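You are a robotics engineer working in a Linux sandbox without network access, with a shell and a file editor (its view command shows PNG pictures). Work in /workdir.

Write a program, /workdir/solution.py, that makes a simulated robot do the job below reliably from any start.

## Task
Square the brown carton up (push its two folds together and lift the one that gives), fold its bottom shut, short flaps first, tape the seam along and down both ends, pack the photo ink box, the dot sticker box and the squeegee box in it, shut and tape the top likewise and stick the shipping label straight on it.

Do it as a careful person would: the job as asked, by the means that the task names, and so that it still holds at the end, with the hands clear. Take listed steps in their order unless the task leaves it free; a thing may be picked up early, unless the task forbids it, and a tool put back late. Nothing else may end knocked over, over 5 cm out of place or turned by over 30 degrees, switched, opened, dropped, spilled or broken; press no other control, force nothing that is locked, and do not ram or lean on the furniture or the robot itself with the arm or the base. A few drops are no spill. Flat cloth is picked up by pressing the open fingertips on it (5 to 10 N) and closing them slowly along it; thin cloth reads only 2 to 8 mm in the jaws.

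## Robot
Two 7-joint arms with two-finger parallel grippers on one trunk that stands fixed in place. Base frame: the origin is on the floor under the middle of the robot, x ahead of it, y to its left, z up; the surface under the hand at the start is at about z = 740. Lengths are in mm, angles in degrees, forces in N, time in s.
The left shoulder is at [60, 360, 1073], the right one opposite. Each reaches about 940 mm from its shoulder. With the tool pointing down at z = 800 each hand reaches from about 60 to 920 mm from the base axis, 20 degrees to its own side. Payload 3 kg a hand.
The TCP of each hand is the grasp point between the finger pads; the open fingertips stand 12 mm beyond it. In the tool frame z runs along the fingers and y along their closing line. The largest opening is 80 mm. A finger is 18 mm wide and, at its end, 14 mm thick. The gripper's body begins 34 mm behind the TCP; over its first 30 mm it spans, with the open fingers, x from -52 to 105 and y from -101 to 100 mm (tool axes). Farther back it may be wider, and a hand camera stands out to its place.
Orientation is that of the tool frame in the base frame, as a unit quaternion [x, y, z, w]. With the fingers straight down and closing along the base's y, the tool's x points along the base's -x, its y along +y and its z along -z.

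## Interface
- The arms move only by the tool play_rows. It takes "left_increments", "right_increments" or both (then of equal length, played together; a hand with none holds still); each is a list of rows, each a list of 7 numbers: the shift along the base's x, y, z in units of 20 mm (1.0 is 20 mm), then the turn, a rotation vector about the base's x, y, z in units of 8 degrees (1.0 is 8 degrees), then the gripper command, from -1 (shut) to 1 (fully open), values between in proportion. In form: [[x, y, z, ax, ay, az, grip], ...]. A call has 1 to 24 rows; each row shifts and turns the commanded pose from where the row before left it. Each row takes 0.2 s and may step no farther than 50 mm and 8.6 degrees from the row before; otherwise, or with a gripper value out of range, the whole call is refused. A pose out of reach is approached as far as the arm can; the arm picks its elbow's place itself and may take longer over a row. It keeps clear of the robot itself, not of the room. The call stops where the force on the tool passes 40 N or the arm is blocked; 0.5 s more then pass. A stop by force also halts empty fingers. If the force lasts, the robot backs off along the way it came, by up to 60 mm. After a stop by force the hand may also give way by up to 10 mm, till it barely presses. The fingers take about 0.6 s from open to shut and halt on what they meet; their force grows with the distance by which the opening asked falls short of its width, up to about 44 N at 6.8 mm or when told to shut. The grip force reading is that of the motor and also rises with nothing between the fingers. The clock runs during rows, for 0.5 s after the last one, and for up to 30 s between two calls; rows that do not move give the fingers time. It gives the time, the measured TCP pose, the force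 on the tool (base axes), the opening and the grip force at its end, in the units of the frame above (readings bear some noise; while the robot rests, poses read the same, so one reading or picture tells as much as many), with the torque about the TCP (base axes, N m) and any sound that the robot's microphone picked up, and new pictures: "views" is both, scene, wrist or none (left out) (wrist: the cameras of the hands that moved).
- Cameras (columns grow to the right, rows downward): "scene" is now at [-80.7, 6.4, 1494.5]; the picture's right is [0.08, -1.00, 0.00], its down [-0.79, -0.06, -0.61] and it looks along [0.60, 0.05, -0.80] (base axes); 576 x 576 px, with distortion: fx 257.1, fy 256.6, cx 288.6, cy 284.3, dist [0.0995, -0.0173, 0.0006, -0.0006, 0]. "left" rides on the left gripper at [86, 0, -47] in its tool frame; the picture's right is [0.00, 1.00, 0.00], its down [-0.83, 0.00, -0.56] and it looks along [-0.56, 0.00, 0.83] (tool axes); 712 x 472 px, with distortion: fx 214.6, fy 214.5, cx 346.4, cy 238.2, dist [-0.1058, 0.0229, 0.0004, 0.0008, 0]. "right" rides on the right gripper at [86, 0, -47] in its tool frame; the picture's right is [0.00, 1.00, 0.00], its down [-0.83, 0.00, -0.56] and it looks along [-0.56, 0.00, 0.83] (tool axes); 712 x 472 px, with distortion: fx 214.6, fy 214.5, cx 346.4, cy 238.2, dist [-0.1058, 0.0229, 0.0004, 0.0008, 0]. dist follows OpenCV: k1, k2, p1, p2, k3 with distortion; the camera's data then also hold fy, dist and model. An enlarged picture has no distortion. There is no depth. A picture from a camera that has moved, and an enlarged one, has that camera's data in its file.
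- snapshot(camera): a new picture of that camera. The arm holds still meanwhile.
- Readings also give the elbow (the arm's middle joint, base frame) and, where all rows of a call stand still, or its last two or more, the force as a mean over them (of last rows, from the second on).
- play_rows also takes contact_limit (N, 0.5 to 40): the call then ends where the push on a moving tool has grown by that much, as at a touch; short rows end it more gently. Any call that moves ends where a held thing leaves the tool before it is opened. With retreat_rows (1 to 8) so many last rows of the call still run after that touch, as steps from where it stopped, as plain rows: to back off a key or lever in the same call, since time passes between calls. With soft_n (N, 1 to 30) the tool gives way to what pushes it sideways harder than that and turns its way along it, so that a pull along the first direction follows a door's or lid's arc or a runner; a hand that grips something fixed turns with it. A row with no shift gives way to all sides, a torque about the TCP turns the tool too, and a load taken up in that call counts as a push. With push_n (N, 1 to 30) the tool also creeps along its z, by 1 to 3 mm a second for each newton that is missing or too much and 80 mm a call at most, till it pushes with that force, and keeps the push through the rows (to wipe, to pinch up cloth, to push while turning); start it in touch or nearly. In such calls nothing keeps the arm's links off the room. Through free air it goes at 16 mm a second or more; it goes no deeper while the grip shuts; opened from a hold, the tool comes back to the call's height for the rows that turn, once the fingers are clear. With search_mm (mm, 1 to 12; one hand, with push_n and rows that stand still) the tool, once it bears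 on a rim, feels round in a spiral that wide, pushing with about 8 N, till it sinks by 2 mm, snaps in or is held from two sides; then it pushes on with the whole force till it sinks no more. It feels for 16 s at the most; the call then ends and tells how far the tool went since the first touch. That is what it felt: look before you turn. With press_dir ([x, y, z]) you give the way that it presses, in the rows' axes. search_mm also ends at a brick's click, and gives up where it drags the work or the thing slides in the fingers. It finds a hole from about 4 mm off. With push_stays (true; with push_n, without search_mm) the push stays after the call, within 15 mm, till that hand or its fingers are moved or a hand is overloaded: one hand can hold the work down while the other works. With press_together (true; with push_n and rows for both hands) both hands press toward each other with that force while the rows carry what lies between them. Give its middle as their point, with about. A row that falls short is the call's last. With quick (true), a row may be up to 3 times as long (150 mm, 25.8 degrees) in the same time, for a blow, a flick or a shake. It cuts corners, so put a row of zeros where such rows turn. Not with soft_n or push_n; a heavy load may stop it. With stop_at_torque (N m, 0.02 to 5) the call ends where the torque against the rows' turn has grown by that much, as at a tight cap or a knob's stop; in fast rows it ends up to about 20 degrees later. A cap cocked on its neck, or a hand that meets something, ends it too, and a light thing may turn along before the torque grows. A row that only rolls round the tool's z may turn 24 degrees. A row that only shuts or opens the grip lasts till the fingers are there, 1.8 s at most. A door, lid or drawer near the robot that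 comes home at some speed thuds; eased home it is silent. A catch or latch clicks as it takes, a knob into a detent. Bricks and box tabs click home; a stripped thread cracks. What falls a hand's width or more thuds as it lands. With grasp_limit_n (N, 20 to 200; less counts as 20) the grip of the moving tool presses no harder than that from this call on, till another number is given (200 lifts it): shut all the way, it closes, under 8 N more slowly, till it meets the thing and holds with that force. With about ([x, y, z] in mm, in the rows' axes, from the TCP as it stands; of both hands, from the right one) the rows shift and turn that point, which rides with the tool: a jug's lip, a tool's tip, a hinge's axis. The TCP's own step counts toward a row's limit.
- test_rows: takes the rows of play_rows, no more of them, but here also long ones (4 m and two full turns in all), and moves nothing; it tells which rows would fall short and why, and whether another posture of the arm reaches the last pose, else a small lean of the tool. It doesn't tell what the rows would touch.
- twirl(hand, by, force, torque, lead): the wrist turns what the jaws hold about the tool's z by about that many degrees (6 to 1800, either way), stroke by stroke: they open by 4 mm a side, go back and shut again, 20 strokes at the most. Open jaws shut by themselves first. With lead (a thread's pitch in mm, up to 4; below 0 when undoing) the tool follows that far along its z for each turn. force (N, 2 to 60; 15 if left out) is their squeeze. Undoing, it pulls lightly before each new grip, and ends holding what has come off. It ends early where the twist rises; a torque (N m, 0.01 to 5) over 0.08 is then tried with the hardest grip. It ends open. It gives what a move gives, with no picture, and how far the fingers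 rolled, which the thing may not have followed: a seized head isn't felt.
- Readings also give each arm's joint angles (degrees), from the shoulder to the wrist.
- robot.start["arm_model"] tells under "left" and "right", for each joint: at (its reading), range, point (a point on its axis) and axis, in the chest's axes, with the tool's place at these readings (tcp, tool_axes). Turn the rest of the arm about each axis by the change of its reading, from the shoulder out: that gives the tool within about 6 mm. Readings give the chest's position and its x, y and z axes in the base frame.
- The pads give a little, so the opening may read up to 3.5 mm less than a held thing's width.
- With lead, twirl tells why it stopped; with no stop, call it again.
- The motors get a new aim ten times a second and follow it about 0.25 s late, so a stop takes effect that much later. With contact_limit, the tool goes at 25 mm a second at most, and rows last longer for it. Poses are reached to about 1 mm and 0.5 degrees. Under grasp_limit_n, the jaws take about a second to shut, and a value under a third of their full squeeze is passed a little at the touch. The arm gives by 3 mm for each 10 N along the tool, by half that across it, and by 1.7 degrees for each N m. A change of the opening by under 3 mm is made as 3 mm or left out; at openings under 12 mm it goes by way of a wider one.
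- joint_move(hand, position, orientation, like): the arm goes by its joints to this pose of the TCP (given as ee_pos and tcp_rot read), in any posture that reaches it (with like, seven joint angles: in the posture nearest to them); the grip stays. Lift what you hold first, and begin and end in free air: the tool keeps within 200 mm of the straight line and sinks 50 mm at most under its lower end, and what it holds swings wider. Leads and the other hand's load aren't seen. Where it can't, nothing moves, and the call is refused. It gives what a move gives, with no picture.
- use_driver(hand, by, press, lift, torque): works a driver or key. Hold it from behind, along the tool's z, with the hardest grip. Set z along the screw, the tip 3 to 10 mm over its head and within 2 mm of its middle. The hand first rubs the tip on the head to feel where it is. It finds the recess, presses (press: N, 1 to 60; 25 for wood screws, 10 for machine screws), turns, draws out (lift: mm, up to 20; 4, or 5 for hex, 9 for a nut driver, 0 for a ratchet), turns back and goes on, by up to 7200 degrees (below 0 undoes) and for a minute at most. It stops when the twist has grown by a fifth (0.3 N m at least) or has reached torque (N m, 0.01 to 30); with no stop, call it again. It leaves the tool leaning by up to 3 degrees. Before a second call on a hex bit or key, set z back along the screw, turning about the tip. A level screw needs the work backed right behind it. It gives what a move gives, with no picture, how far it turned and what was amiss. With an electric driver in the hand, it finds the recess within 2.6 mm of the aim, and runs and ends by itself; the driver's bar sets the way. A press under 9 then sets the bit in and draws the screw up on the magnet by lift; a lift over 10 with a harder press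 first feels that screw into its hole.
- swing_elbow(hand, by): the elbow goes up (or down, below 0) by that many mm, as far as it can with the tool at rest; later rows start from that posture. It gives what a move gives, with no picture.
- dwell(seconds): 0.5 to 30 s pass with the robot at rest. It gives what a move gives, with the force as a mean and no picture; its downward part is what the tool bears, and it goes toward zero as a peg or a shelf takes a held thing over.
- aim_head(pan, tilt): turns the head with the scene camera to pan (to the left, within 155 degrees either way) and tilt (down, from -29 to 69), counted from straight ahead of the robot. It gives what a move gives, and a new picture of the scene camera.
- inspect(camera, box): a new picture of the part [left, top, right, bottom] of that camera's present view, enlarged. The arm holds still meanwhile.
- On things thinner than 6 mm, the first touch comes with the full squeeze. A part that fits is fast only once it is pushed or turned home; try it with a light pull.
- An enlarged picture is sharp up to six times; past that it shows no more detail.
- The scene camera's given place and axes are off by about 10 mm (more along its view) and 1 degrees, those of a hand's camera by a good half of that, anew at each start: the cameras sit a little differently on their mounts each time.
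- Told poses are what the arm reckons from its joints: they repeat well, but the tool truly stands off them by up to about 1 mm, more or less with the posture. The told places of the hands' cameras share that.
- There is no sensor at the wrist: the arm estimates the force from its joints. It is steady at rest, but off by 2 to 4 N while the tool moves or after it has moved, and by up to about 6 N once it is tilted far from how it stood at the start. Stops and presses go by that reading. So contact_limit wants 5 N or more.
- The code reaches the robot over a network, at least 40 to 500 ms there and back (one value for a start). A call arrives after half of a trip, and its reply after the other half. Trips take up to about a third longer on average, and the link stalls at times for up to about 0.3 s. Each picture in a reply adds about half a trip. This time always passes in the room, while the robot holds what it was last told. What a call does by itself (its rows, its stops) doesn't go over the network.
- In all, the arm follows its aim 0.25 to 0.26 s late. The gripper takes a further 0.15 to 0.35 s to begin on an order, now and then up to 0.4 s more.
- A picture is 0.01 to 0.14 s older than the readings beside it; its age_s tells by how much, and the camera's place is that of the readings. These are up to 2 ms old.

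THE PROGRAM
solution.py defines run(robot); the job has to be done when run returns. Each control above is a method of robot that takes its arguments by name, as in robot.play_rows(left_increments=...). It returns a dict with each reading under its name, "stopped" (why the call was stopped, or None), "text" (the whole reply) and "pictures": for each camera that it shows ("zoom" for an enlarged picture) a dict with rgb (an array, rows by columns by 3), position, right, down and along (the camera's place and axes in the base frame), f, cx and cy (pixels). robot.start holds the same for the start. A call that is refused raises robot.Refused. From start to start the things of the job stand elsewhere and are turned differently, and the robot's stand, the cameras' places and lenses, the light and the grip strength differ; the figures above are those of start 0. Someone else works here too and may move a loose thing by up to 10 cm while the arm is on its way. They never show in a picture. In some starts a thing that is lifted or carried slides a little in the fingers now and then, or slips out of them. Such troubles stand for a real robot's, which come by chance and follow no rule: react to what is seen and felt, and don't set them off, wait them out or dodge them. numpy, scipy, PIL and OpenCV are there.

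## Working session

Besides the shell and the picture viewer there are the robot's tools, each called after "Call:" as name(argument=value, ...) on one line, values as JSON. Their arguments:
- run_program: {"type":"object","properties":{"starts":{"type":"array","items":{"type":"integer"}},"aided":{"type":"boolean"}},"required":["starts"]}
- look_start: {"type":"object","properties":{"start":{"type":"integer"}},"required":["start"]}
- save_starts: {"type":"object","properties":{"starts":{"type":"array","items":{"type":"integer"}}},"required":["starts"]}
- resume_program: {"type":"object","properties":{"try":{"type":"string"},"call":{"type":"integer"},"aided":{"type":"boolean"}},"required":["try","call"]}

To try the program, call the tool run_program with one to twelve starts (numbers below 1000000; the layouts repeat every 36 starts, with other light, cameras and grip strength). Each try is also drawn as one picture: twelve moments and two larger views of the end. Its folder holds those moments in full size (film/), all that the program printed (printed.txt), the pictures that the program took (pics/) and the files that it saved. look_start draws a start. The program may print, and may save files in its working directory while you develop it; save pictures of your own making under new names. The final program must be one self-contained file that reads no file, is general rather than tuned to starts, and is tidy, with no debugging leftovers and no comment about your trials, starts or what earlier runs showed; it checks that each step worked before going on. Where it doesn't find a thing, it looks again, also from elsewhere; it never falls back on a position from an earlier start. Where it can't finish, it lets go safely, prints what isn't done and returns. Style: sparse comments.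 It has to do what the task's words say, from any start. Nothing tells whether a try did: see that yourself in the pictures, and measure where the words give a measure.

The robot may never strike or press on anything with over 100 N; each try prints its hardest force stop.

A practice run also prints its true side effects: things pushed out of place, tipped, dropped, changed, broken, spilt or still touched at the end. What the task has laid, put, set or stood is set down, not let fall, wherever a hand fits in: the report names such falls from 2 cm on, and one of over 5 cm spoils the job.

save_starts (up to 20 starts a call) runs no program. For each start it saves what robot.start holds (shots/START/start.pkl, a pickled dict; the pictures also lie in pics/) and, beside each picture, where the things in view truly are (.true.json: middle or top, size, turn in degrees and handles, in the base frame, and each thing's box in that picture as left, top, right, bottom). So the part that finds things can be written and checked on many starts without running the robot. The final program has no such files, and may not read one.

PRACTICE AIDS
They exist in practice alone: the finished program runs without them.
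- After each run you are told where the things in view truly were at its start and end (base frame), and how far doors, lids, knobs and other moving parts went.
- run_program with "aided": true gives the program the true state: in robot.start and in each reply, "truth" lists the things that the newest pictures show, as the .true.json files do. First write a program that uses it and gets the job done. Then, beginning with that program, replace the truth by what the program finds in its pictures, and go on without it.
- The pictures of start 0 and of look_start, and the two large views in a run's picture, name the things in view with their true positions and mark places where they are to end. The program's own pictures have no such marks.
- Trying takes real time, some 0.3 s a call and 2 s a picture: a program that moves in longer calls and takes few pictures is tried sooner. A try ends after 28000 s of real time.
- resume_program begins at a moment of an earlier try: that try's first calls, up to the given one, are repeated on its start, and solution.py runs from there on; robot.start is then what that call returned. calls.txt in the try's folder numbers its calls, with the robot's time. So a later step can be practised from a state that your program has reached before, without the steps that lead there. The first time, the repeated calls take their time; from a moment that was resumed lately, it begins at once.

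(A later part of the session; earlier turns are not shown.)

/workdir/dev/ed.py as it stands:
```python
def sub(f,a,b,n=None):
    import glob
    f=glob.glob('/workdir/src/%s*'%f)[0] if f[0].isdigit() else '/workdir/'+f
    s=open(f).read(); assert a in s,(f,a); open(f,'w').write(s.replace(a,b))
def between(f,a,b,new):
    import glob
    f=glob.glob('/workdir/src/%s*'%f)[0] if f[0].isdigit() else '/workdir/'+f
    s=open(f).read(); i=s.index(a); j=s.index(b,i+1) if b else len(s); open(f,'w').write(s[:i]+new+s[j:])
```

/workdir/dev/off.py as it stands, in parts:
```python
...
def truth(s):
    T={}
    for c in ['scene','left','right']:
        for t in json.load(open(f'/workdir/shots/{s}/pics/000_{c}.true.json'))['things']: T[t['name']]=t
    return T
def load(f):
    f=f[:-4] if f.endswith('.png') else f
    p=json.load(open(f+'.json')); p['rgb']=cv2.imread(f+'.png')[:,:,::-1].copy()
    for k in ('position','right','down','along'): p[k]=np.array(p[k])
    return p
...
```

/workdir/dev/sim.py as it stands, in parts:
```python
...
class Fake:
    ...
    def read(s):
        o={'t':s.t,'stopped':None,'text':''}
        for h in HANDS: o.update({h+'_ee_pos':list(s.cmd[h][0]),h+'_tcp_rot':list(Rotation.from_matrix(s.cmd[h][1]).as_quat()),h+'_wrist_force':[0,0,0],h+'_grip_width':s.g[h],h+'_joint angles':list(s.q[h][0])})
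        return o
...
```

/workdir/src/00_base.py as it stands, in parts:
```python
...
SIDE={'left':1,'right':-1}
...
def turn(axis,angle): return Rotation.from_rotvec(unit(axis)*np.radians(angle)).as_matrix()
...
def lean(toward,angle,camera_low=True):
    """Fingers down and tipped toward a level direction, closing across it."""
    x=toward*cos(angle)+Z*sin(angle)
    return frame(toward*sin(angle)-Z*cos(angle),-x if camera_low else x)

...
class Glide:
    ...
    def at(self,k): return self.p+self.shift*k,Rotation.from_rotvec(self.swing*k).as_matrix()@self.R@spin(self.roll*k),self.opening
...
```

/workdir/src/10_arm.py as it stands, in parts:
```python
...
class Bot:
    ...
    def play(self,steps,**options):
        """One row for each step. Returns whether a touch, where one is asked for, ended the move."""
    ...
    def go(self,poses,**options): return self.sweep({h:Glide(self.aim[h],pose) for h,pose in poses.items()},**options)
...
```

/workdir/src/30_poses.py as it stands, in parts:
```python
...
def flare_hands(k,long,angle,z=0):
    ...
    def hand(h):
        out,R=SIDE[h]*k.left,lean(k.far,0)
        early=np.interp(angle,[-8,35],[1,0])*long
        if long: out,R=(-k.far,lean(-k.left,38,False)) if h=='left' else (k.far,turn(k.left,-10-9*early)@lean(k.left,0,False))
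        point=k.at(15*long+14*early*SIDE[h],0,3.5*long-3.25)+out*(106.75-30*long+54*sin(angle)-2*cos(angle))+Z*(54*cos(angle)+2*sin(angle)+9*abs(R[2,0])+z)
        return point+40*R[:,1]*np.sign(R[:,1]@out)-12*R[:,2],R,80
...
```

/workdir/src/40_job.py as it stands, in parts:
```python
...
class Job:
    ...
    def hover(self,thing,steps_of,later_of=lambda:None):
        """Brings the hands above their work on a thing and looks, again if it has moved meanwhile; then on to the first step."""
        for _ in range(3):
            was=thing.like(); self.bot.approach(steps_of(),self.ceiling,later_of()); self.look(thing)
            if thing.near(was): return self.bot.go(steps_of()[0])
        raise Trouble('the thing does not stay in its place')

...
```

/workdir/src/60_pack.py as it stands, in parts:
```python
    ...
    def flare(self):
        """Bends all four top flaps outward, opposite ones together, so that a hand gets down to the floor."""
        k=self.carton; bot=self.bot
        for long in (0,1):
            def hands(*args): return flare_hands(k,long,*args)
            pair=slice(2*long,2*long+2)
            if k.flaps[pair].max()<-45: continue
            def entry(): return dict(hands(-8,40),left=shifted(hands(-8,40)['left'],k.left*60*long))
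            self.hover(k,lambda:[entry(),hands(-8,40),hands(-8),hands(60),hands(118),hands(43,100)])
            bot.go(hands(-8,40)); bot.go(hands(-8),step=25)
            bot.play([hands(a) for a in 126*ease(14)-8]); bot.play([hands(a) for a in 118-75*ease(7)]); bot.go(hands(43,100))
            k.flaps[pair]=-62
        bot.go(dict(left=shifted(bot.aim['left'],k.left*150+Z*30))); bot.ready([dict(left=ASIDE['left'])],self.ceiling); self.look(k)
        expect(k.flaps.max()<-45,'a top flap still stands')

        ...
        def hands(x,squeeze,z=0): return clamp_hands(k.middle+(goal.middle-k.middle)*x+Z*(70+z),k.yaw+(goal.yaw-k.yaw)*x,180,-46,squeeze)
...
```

```bash
cd /workdir && export OMP_NUM_THREADS=1 OPENBLAS_NUM_THREADS=1 && python3 - <<'E'
exec(open('dev/ed.py').read())
sub('30',"turn(k.left,-10-9*early)@lean(k.left,0,False)","turn(k.left,-10)@lean(k.left,12)"); sub('30',"14*early*SIDE[h]","12*early*SIDE[h]")
between('60',"            def entry()","            bot.play([hands(a) for a in 126","""            self.hover(k,lambda:[hands(-8,40),hands(-8),hands(60),hands(118),hands(43,100)])
            bot.go(hands(-8),step=25)
""")
E
python3 dev/sim.py 12,20,31,10,0,35 13; cat dev/col.py | head -30; python3 - <<'E'
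import pickle
d=pickle.load(open('/workdir/runs/067_start12/look006.pkl','rb'))
for c,p in d['pics'].items(): print(c,{k:(v.shape if hasattr(v,'shape') and v.ndim>1 else v) for k,v in p.items()})
for n,t in d['truth'].items(): print(t)
E
```

```text
12 [276, -94] tidy[(re:squ 20 15 (re:pho 20 20 m15 g88 e0 rfee12 j0]
20 [311, -129] tidy[(re:pho 19 20 m30 g85 e0 ldot45 j0]
31 [276, -94] tidy[(re:squ 20 20 m21 g88 e0 rtable34 j0]
10 [240, 12] tidy[(re:squ 19 20 m30 g85 e0 lfee18 j0]
0 [205, -23]
35 [205, 47]
def boxpts(lo,hi,d=6):
    g=[np.linspace(a,b,max(2,int((b-a)/d)+1)) for a,b in zip(lo,hi)]
    P=np.stack(np.meshgrid(*g),-1).reshape(-1,3)
    return P[((abs(P-lo)<1e-6)|(abs(P-hi)<1e-6)).any(1)]
def handpts(g):
    F=boxpts((-9,0,-37),(9,1,12),3); F[:,1]=g/2+F[:,1]*np.interp(F[:,2],[-37,12],[25,14])
    cyl=np.array([[44*np.cos(a),44*np.sin(a),z] for a in np.linspace(0,6.28,40) for z in range(-220,-109,6)])
    return dict(finger=np.vstack([F,F*[1,-1,1]]),body=np.vstack([boxpts((-21,-101,-100),(21,100,-35)),boxpts((-31,-45,-110),(31,45,-70))]),block=boxpts((-52,-15,-85),(-30,15,-48),4),
                cam=np.vstack([boxpts((75,-14,-85),(105,14,-50),4),boxpts((21,-6,-80),(75,6,-62),4)]),link7=cyl)
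def plates(W,yaw,S=(0,0),L=(0,0),H=101.5):
    # S: left,right short flaps; L: far,near long flaps; angle <0 is outward
    t=-hd(yaw); c=np.cross(t,Z); out={}
    for n,d,e,half,wid,h,a,ln in (('L',t,c,106.75,72,H,S[0],77),('R',-t,c,106.75,72,H,S[1],77),('far',c,t,76.75,105,H+3.5,L[0],76),('near',-c,t,76.75,105,H+3.5,L[1],76)):
        out[n+'wall']=(W+d*half+Z*(h+3.5)/2,np.column_stack([d,e,Z]),A(1.75,wid+3,(h-3.5)/2))
        u=Z*cs(a)-d*sn(a); out[n+'flap']=(W+d*half+Z*h+u*ln/2,np.column_stack([np.cross(e,u),e,u]),A(1.75,wid,ln/2))
    out['floor']=(W+Z*3.5,np.column_stack([t,c,Z]),A(105,75,3.5))
    return out
def sdf(P,b):
    q=abs((P-b[0])@b[1])-b[2]; return np.linalg.norm(np.maximum(q,0),axis=1)+np.minimum(q.max(1),0)
_H={}
def clear(pose,boxes,n=3,skip=(),extra=None):
    g=round(pose[2]); H=dict(_H.setdefault(g,None) or _H.__setitem__(g,handpts(g)) or _H[g]); r=[]
    if extra is not None: H['item']=extra
    for k,P in H.items():
        P=pose[0]+P@pose[1].T
        r+=[(int(round(sdf(P,b).min())),k,m) for m,b in boxes.items() if (k,m) not in skip]
    return sorted(r)[:n]
zoom {'position': array([ -70.6,  -13.9, 1503. ]), 'right': array([-0.1471, -0.9891,  0.    ]), 'down': array([-0.7032,  0.1046, -0.7033]), 'along': array([ 0.6956, -0.1035, -0.7109]), 'f': 765.8, 'cx': 267.6, 'cy': 275.3, 'age_s': 0.029, 'rgb': (576, 576, 3)}
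left {'position': array([ 326.1,  373.1, 1183.8]), 'right': array([-1.667e-01,  9.860e-01,  1.000e-04]), 'down': array([0.6441, 0.1089, 0.7572]), 'along': array([ 0.7466,  0.1262, -0.6532]), 'f': 214.6, 'cx': 346.4, 'cy': 238.2, 'fy': 214.5, 'dist': array([-0.1058,  0.0229,  0.0004,  0.0008,  0.    ]), 'model': 'radial', 'age_s': 0.023, 'rgb': (472, 712, 3)}
right {'position': array([ 396.2, -558.4, 1092.3]), 'right': array([-4.211e-01,  9.070e-01, -5.000e-04]), 'down': array([0.6504, 0.3024, 0.6968]), 'along': array([ 0.6322,  0.2931, -0.7173]), 'f': 214.6, 'cx': 346.4, 'cy': 238.2, 'fy': 214.5, 'dist': array([-0.1058,  0.0229,  0.0004,  0.0008,  0.    ]), 'model': 'radial', 'age_s': 0.042, 'rgb': (472, 712, 3)}
{'name': 'brown carton', 'centre': [642.0, -204.0, 742.0], 'size': [210.0, 101.0, 4.0], 'yaw': -61.0, 'tilt': 0, 'foot_top_z': [740.0, 744.0]}
{'name': 'photo ink box', 'centre': [452.0, -116.0, 761.0], 'size': [105.0, 42.0, 42.0], 'yaw': 68.0, 'tilt': 0, 'foot_top_z': [740.0, 782.0]}
{'name': 'brown carton inside', 'top': [603.0, -225.0, 819.0], 'size': [198.0, 138.0], 'yaw': -61.0}
{'name': 'dot sticker box', 'centre': [507.0, -3.0, 759.0], 'size': [58.0, 56.0, 38.0], 'yaw': -69.0, 'tilt': 0, 'foot_top_z': [740.0, 778.0]}
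{'name': 'squeegee box', 'centre': [777.0, -19.0, 752.0], 'size': [90.0, 54.0, 24.0], 'yaw': -43.0, 'tilt': 0, 'foot_top_z': [740.0, 764.0]}
{'name': 'shipping label', 'centre': [610.0, 59.0, 815.0], 'size': [76.0, 114.0, 0.0], 'yaw': -53.0, 'tilt': 0, 'foot_top_z': [814.0, 816.0]}
{'name': 'door lever', 'centre': [679.0, 554.0, 1021.0], 'handles': [[602.0, 520.0, 1022.0]], 'moves': 'turns', 'axis': [-0.71, -0.71, 0.0], 'pivot': [693.0, 512.0, 1020.0], 'now': -0.0, 'shut_open': [0.0, 40.0]}
{'name': 'brown carton back bottom flap', 'centre': [636.0, -378.0, 751.0], 'handles': [[626.0, -422.0, 751.0]], 'moves': 'turns', 'axis': [0.48, -0.88, 0.0], 'pivot': [670.0, -360.0, 751.0], 'now': 0.0, 'shut_open': [90.0, 0.0]}
{'name': 'door', 'centre': [475.0, 758.0, 999.0], 'handles': [[611.0, 509.0, 978.0]], 'moves': 'turns', 'axis': [0.0, 0.0, -1.0], 'pivot': [181.0, 1018.0, 1000.0], 'now': 0.0, 'shut_open': [0.0, 100.0]}
{'name': 'brown carton front bottom flap', 'centre': [564.0, -246.0, 742.0], 'handles': [[522.0, -231.0, 742.0]], 'moves': 'turns', 'axis': [-0.48, 0.88, 0.0], 'pivot': [598.0, -228.0, 742.0], 'now': -0.0, 'shut_open': [90.0, 0.0]}
{'name': 'brown carton back wall', 'centre': [714.0, -335.0, 751.0], 'moves': 'turns', 'axis': [-0.88, -0.48, 0.0], 'pivot': [765.0, -428.0, 749.0], 'now': 178.0, 'shut_open': [90.0, 0.0]}
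{'name': 'brown carton left bottom flap', 'centre': [553.0, -218.0, 748.0], 'handles': [[539.0, -253.0, 749.0]], 'moves': 'turns', 'axis': [0.48, -0.88, 0.03], 'pivot': [587.0, -200.0, 748.0], 'now': 0.0, 'shut_open': [90.0, 0.0]}
```

```bash
cd /workdir && export OMP_NUM_THREADS=1 && cat > /tmp/h.py <<'E'
import pickle,glob,numpy as np,cv2
from PIL import Image,ImageDraw
def logs(rgb):
    L=np.log(cv2.GaussianBlur(rgb.astype(np.float32),(0,0),0.8)+4); return np.dstack([L[...,0]-L[...,1],L[...,2]-L[...,1],L.mean(2)])
def table(C):
    m=(C[...,0]<-0.05)&(C[...,0]>-0.35)&(C[...,1]<0.08)&(C[...,1]>-0.25)&(C[...,2]>4.3)
    x=C[m]; c=np.median(x,0)
    for _ in range(4): c=np.median(x[np.hypot(*(x[:,:2]-c[:2]).T)<0.04],0)
    return c
N=500; H=np.zeros((2,N,N)); S=np.zeros((2,N,N,3))
for run in sorted(glob.glob('runs/06[478]_start*')):
    fs=sorted(glob.glob(run+'/look*.pkl')); W={}
    D=[pickle.load(open(f,'rb')) for f in fs[::1]]
    for d in D[:6]:
        if d['tag'] in('aside','survey'):
            for c,p in d['pics'].items(): W.setdefault(c,[]).append(table(logs(p['rgb'])))
    print(run,*['%s %s'%(c[0],np.round(np.array(w)[:,[0,1,2]],2).tolist()[-2:]) for c,w in W.items()])
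    for d in D[::3]:
        for c,p in d['pics'].items():
            if c not in W: continue
            C=(logs(p['rgb'])-W[c][-1])[::2,::2].reshape(-1,3); rgb=p['rgb'][::2,::2].reshape(-1,3)
            for j,(x,y) in enumerate((((C[:,0]+1)/2.6,(1.0-C[:,1])/2.6),((C[:,0]-C[:,1]+1)/3,(0.8-C[:,2])/3.2))):
                i=np.clip((y*N).astype(int),0,N-1),np.clip((x*N).astype(int),0,N-1); np.add.at(H[j],i,1); np.add.at(S[j],i,rgb)
out=[]
for j in range(2):
    col=S[j]/(H[j][...,None]+1e-9); a=np.clip(np.log10(H[j]+1)/3-0.2,0,1)[...,None]
    d=cv2.applyColorMap((np.clip(np.log10(H[j]+1)/5,0,1)*255).astype(np.uint8),cv2.COLORMAP_TURBO)[...,::-1]
    im=Image.fromarray(np.hstack([(col*(H[j][...,None]>6)).astype(np.uint8),d])); dr=ImageDraw.Draw(im)
    for o in (0,N):
      for v in np.arange(-2,2.1,0.2):
        x,y=((v+1)/2.6*N,(1-v)/2.6*N) if j==0 else ((v+1)/3*N,(0.8-v)/3.2*N)
        if 0<=x<N: dr.line([(o+x,0),(o+x,N)],fill=(70,70,70)); dr.text((o+x,0),'%.1f'%v)
        dr.line([(o,y),(o+N,y)],fill=(70,70,70)); dr.text((o,y),'%.1f'%v)
    out.append(np.array(im))
Image.fromarray(np.vstack(out)).resize((1400,1400),Image.LANCZOS).save('pics/m.png')
E
python3 /tmp/h.py
```

```text
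runs/064_start12 z [[-0.10999999940395355, -0.07000000029802322, 5.050000190734863]] l [[-0.09000000357627869, -0.09000000357627869, 5.03000020980835], [-0.09000000357627869, -0.09000000357627869, 5.059999942779541]] r [[-0.10000000149011612, -0.05999999865889549, 5.150000095367432], [-0.10000000149011612, -0.05999999865889549, 5.039999961853027]]
runs/064_start18 z [[-0.07000000029802322, -0.10000000149011612, 4.980000019073486]] l [[-0.10999999940395355, -0.10999999940395355, 4.809999942779541], [-0.10999999940395355, -0.10000000149011612, 4.940000057220459]] r [[-0.12999999523162842, -0.07000000029802322, 4.920000076293945], [-0.12999999523162842, -0.07000000029802322, 4.889999866485596]]
runs/064_start20 z [[-0.11999999731779099, -0.07999999821186066, 4.949999809265137]] l [[-0.1599999964237213, -0.05999999865889549, 5.050000190734863]] r [[-0.10999999940395355, -0.09000000357627869, 5.099999904632568]]
runs/064_start22 z [[-0.10999999940395355, -0.09000000357627869, 4.920000076293945]] l [[-0.1599999964237213, -0.07000000029802322, 4.880000114440918], [-0.1599999964237213, -0.05999999865889549, 4.869999885559082]] r [[-0.11999999731779099, -0.07000000029802322, 5.039999961853027], [-0.11999999731779099, -0.05999999865889549, 5.0]]
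runs/064_start27 z [[-0.11999999731779099, -0.03999999910593033, 4.929999828338623]] l [[-0.14000000059604645, -0.029999999329447746, 5.019999980926514], [-0.12999999523162842, -0.029999999329447746, 4.929999828338623]] r [[-0.11999999731779099, -0.019999999552965164, 5.019999980926514], [-0.11999999731779099, -0.009999999776482582, 5.039999961853027]]
runs/064_start3 z [[-0.11999999731779099, -0.10999999940395355, 4.900000095367432]] l [[-0.11999999731779099, -0.10999999940395355, 4.820000171661377], [-0.11999999731779099, -0.10999999940395355, 4.909999847412109]] r [[-0.12999999523162842, -0.10999999940395355, 4.900000095367432], [-0.12999999523162842, -0.10999999940395355, 4.909999847412109]]
runs/064_start33 z [[-0.12999999523162842, -0.07999999821186066, 4.980000019073486]] l [[-0.10000000149011612, -0.10999999940395355, 4.900000095367432], [-0.10000000149011612, -0.10000000149011612, 4.880000114440918]] r [[-0.18000000715255737, -0.05000000074505806, 4.949999809265137], [-0.18000000715255737, -0.03999999910593033, 5.03000020980835]]
runs/064_start5 z [[-0.11999999731779099, -0.10000000149011612, 5.039999961853027]] l [[-0.09000000357627869, -0.09000000357627869, 4.75], [-0.09000000357627869, -0.07999999821186066, 4.78000020980835]] r [[-0.05999999865889549, -0.10000000149011612, 5.059999942779541], [-0.05999999865889549, -0.09000000357627869, 5.039999961853027]]
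runs/067_start12 z [[-0.10999999940395355, -0.07000000029802322, 5.050000190734863]] l [[-0.09000000357627869, -0.09000000357627869, 5.03000020980835], [-0.09000000357627869, -0.09000000357627869, 5.059999942779541]] r [[-0.10000000149011612, -0.05999999865889549, 5.099999904632568], [-0.10000000149011612, -0.05999999865889549, 5.099999904632568]]
runs/067_start18 z [[-0.07000000029802322, -0.10000000149011612, 4.980000019073486]] l [[-0.10999999940395355, -0.10999999940395355, 4.820000171661377], [-0.10999999940395355, -0.10000000149011612, 4.940000057220459]] r [[-0.12999999523162842, -0.07000000029802322, 4.949999809265137], [-0.12999999523162842, -0.07000000029802322, 4.889999866485596]]
runs/067_start20 z [[-0.11999999731779099, -0.07999999821186066, 4.949999809265137]] l [[-0.1599999964237213, -0.05999999865889549, 5.050000190734863]] r [[-0.10999999940395355, -0.09000000357627869, 5.059999942779541], [-0.10999999940395355, -0.09000000357627869, 4.949999809265137]]
runs/067_start27 z [[-0.11999999731779099, -0.03999999910593033, 4.929999828338623]] l [[-0.14000000059604645, -0.029999999329447746, 4.929999828338623], [-0.12999999523162842, -0.029999999329447746, 4.940000057220459]] r [[-0.11999999731779099, -0.019999999552965164, 5.019999980926514], [-0.11999999731779099, -0.009999999776482582, 5.039999961853027]]
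runs/067_start3 z [[-0.11999999731779099, -0.10999999940395355, 4.900000095367432]] l [[-0.11999999731779099, -0.10999999940395355, 4.820000171661377], [-0.11999999731779099, -0.10999999940395355, 4.909999847412109]] r [[-0.12999999523162842, -0.10999999940395355, 4.900000095367432], [-0.12999999523162842, -0.10999999940395355, 4.909999847412109]]
runs/067_start31 z [[-0.07999999821186066, -0.12999999523162842, 4.869999885559082]] l [[-0.10000000149011612, -0.10999999940395355, 4.860000133514404], [-0.10000000149011612, -0.10999999940395355, 4.900000095367432]] r [[-0.07000000029802322, -0.11999999731779099, 5.0], [-0.07000000029802322, -0.11999999731779099, 5.019999980926514]]
runs/068_start10 z [[-0.18000000715255737, -0.09000000357627869, 5.0]] l [[-0.14000000059604645, -0.07999999821186066, 4.960000038146973], [-0.14000000059604645, -0.07999999821186066, 4.920000076293945]] r [[-0.2199999988079071, -0.05999999865889549, 5.099999904632568], [-0.2199999988079071, -0.05000000074505806, 5.090000152587891]]
runs/068_start48 z [[-0.11999999731779099, -0.05000000074505806, 4.920000076293945]] l [[-0.14000000059604645, -0.03999999910593033, 5.039999961853027], [-0.14000000059604645, -0.029999999329447746, 5.019999980926514]] r [[-0.11999999731779099, -0.05999999865889549, 5.070000171661377], [-0.11999999731779099, -0.05000000074505806, 5.099999904632568]]
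runs/068_start56 z [[-0.10999999940395355, -0.07000000029802322, 5.010000228881836]] l [[-0.12999999523162842, -0.05000000074505806, 5.179999828338623]] r [[-0.15000000596046448, -0.05000000074505806, 5.090000152587891], [-0.15000000596046448, -0.03999999910593033, 5.039999961853027]]
runs/068_start67 z [[-0.17000000178813934, 0.009999999776482582, 4.869999885559082]] l [[-0.17000000178813934, -0.0, 4.820000171661377], [-0.18000000715255737, 0.0, 4.769999980926514]] r [[-0.17000000178813934, 0.009999999776482582, 4.940000057220459], [-0.17000000178813934, 0.009999999776482582, 4.880000114440918]]
```

View /workdir/pics/m.png

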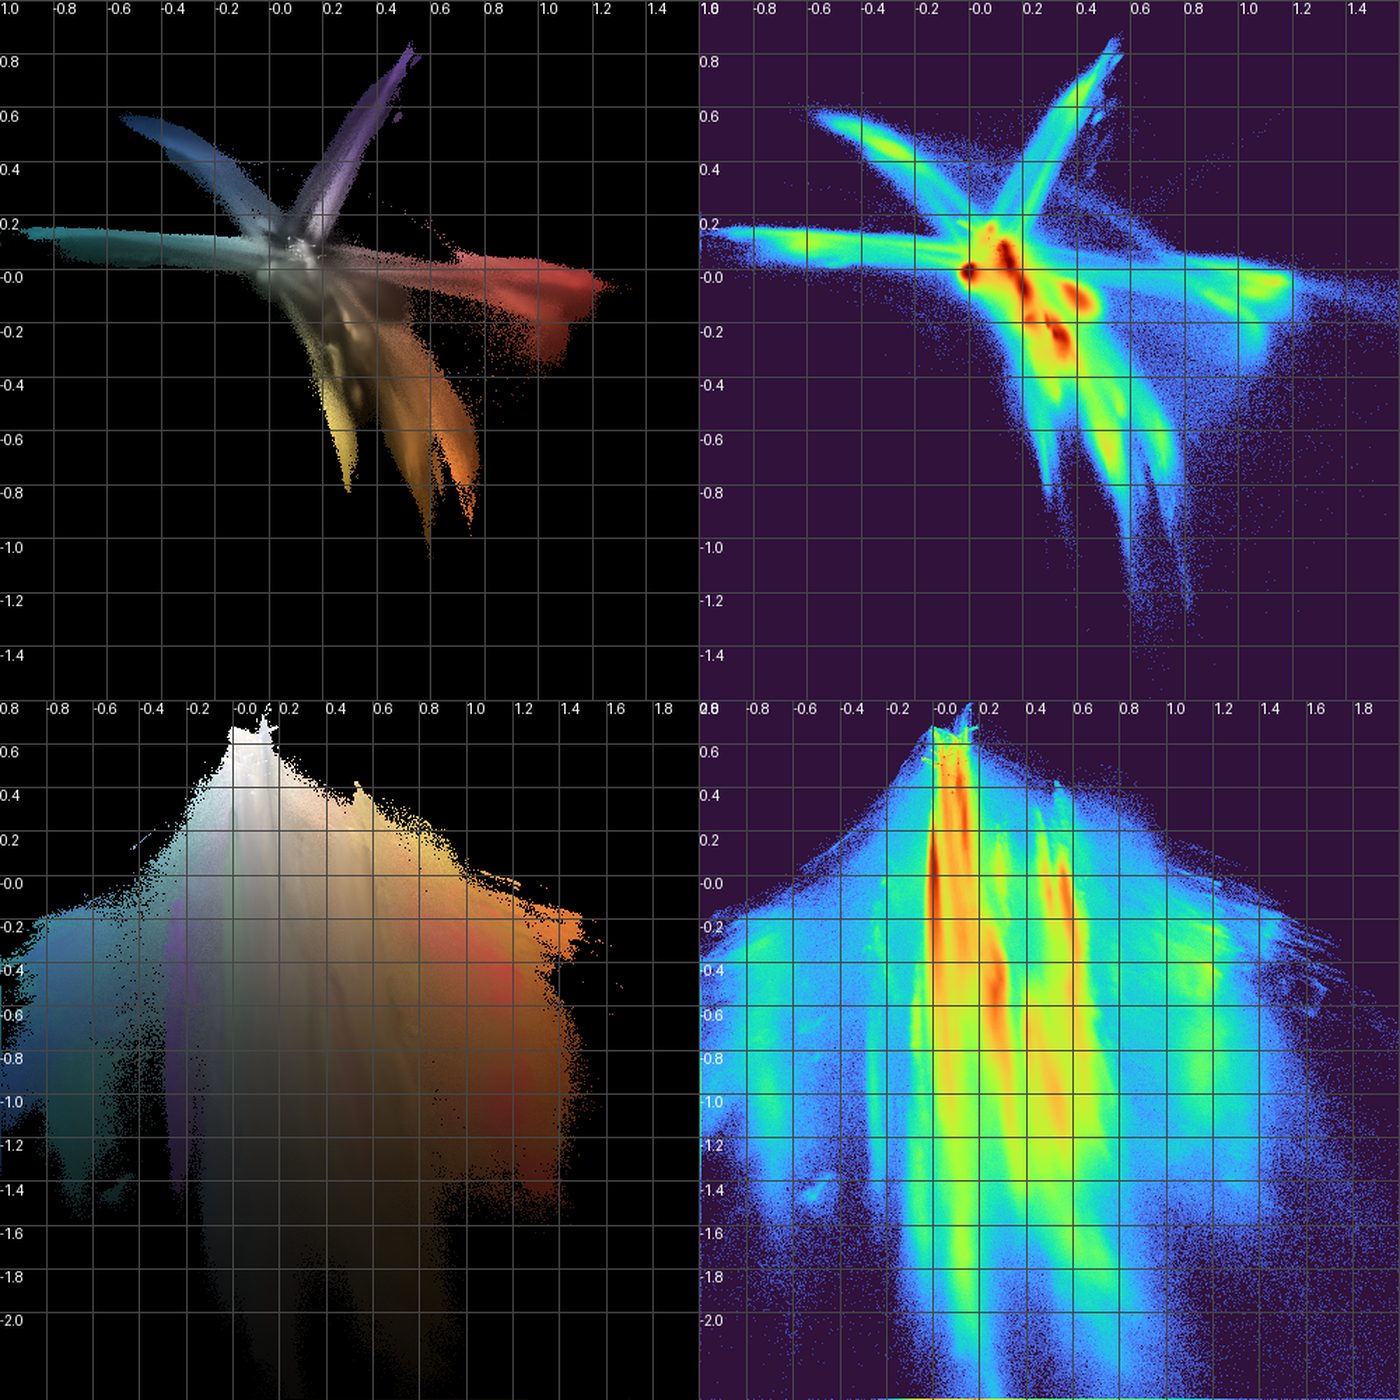

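```bash
cd /workdir && export OMP_NUM_THREADS=1
python3 - <<'E'
import pickle,numpy as np
from PIL import Image
def crop(run,n,cam,box,w):
    d=pickle.load(open('runs/%s/look%03d.pkl'%(run,n),'rb')); im=Image.fromarray(d['pics'][cam]['rgb'])
    if box: im=im.crop(box)
    return im.resize((w,int(im.height*w/im.width)),Image.LANCZOS)
r='064_start5'
ims=[crop(r,418,'zoom',None,480),crop(r,423,'left',None,720),crop(r,154,'zoom',None,480),crop(r,143,'right',None,720),crop(r,188,'left',None,600),crop(r,469,'zoom',None,400)]
W=Image.new('RGB',(1200,1360))
for im,p in zip(ims,[(0,0),(480,0),(0,480),(480,480),(0,960),(600,960)]): W.paste(im,p)
W.save('pics/m.png')
E
```

```text
(no output)
```

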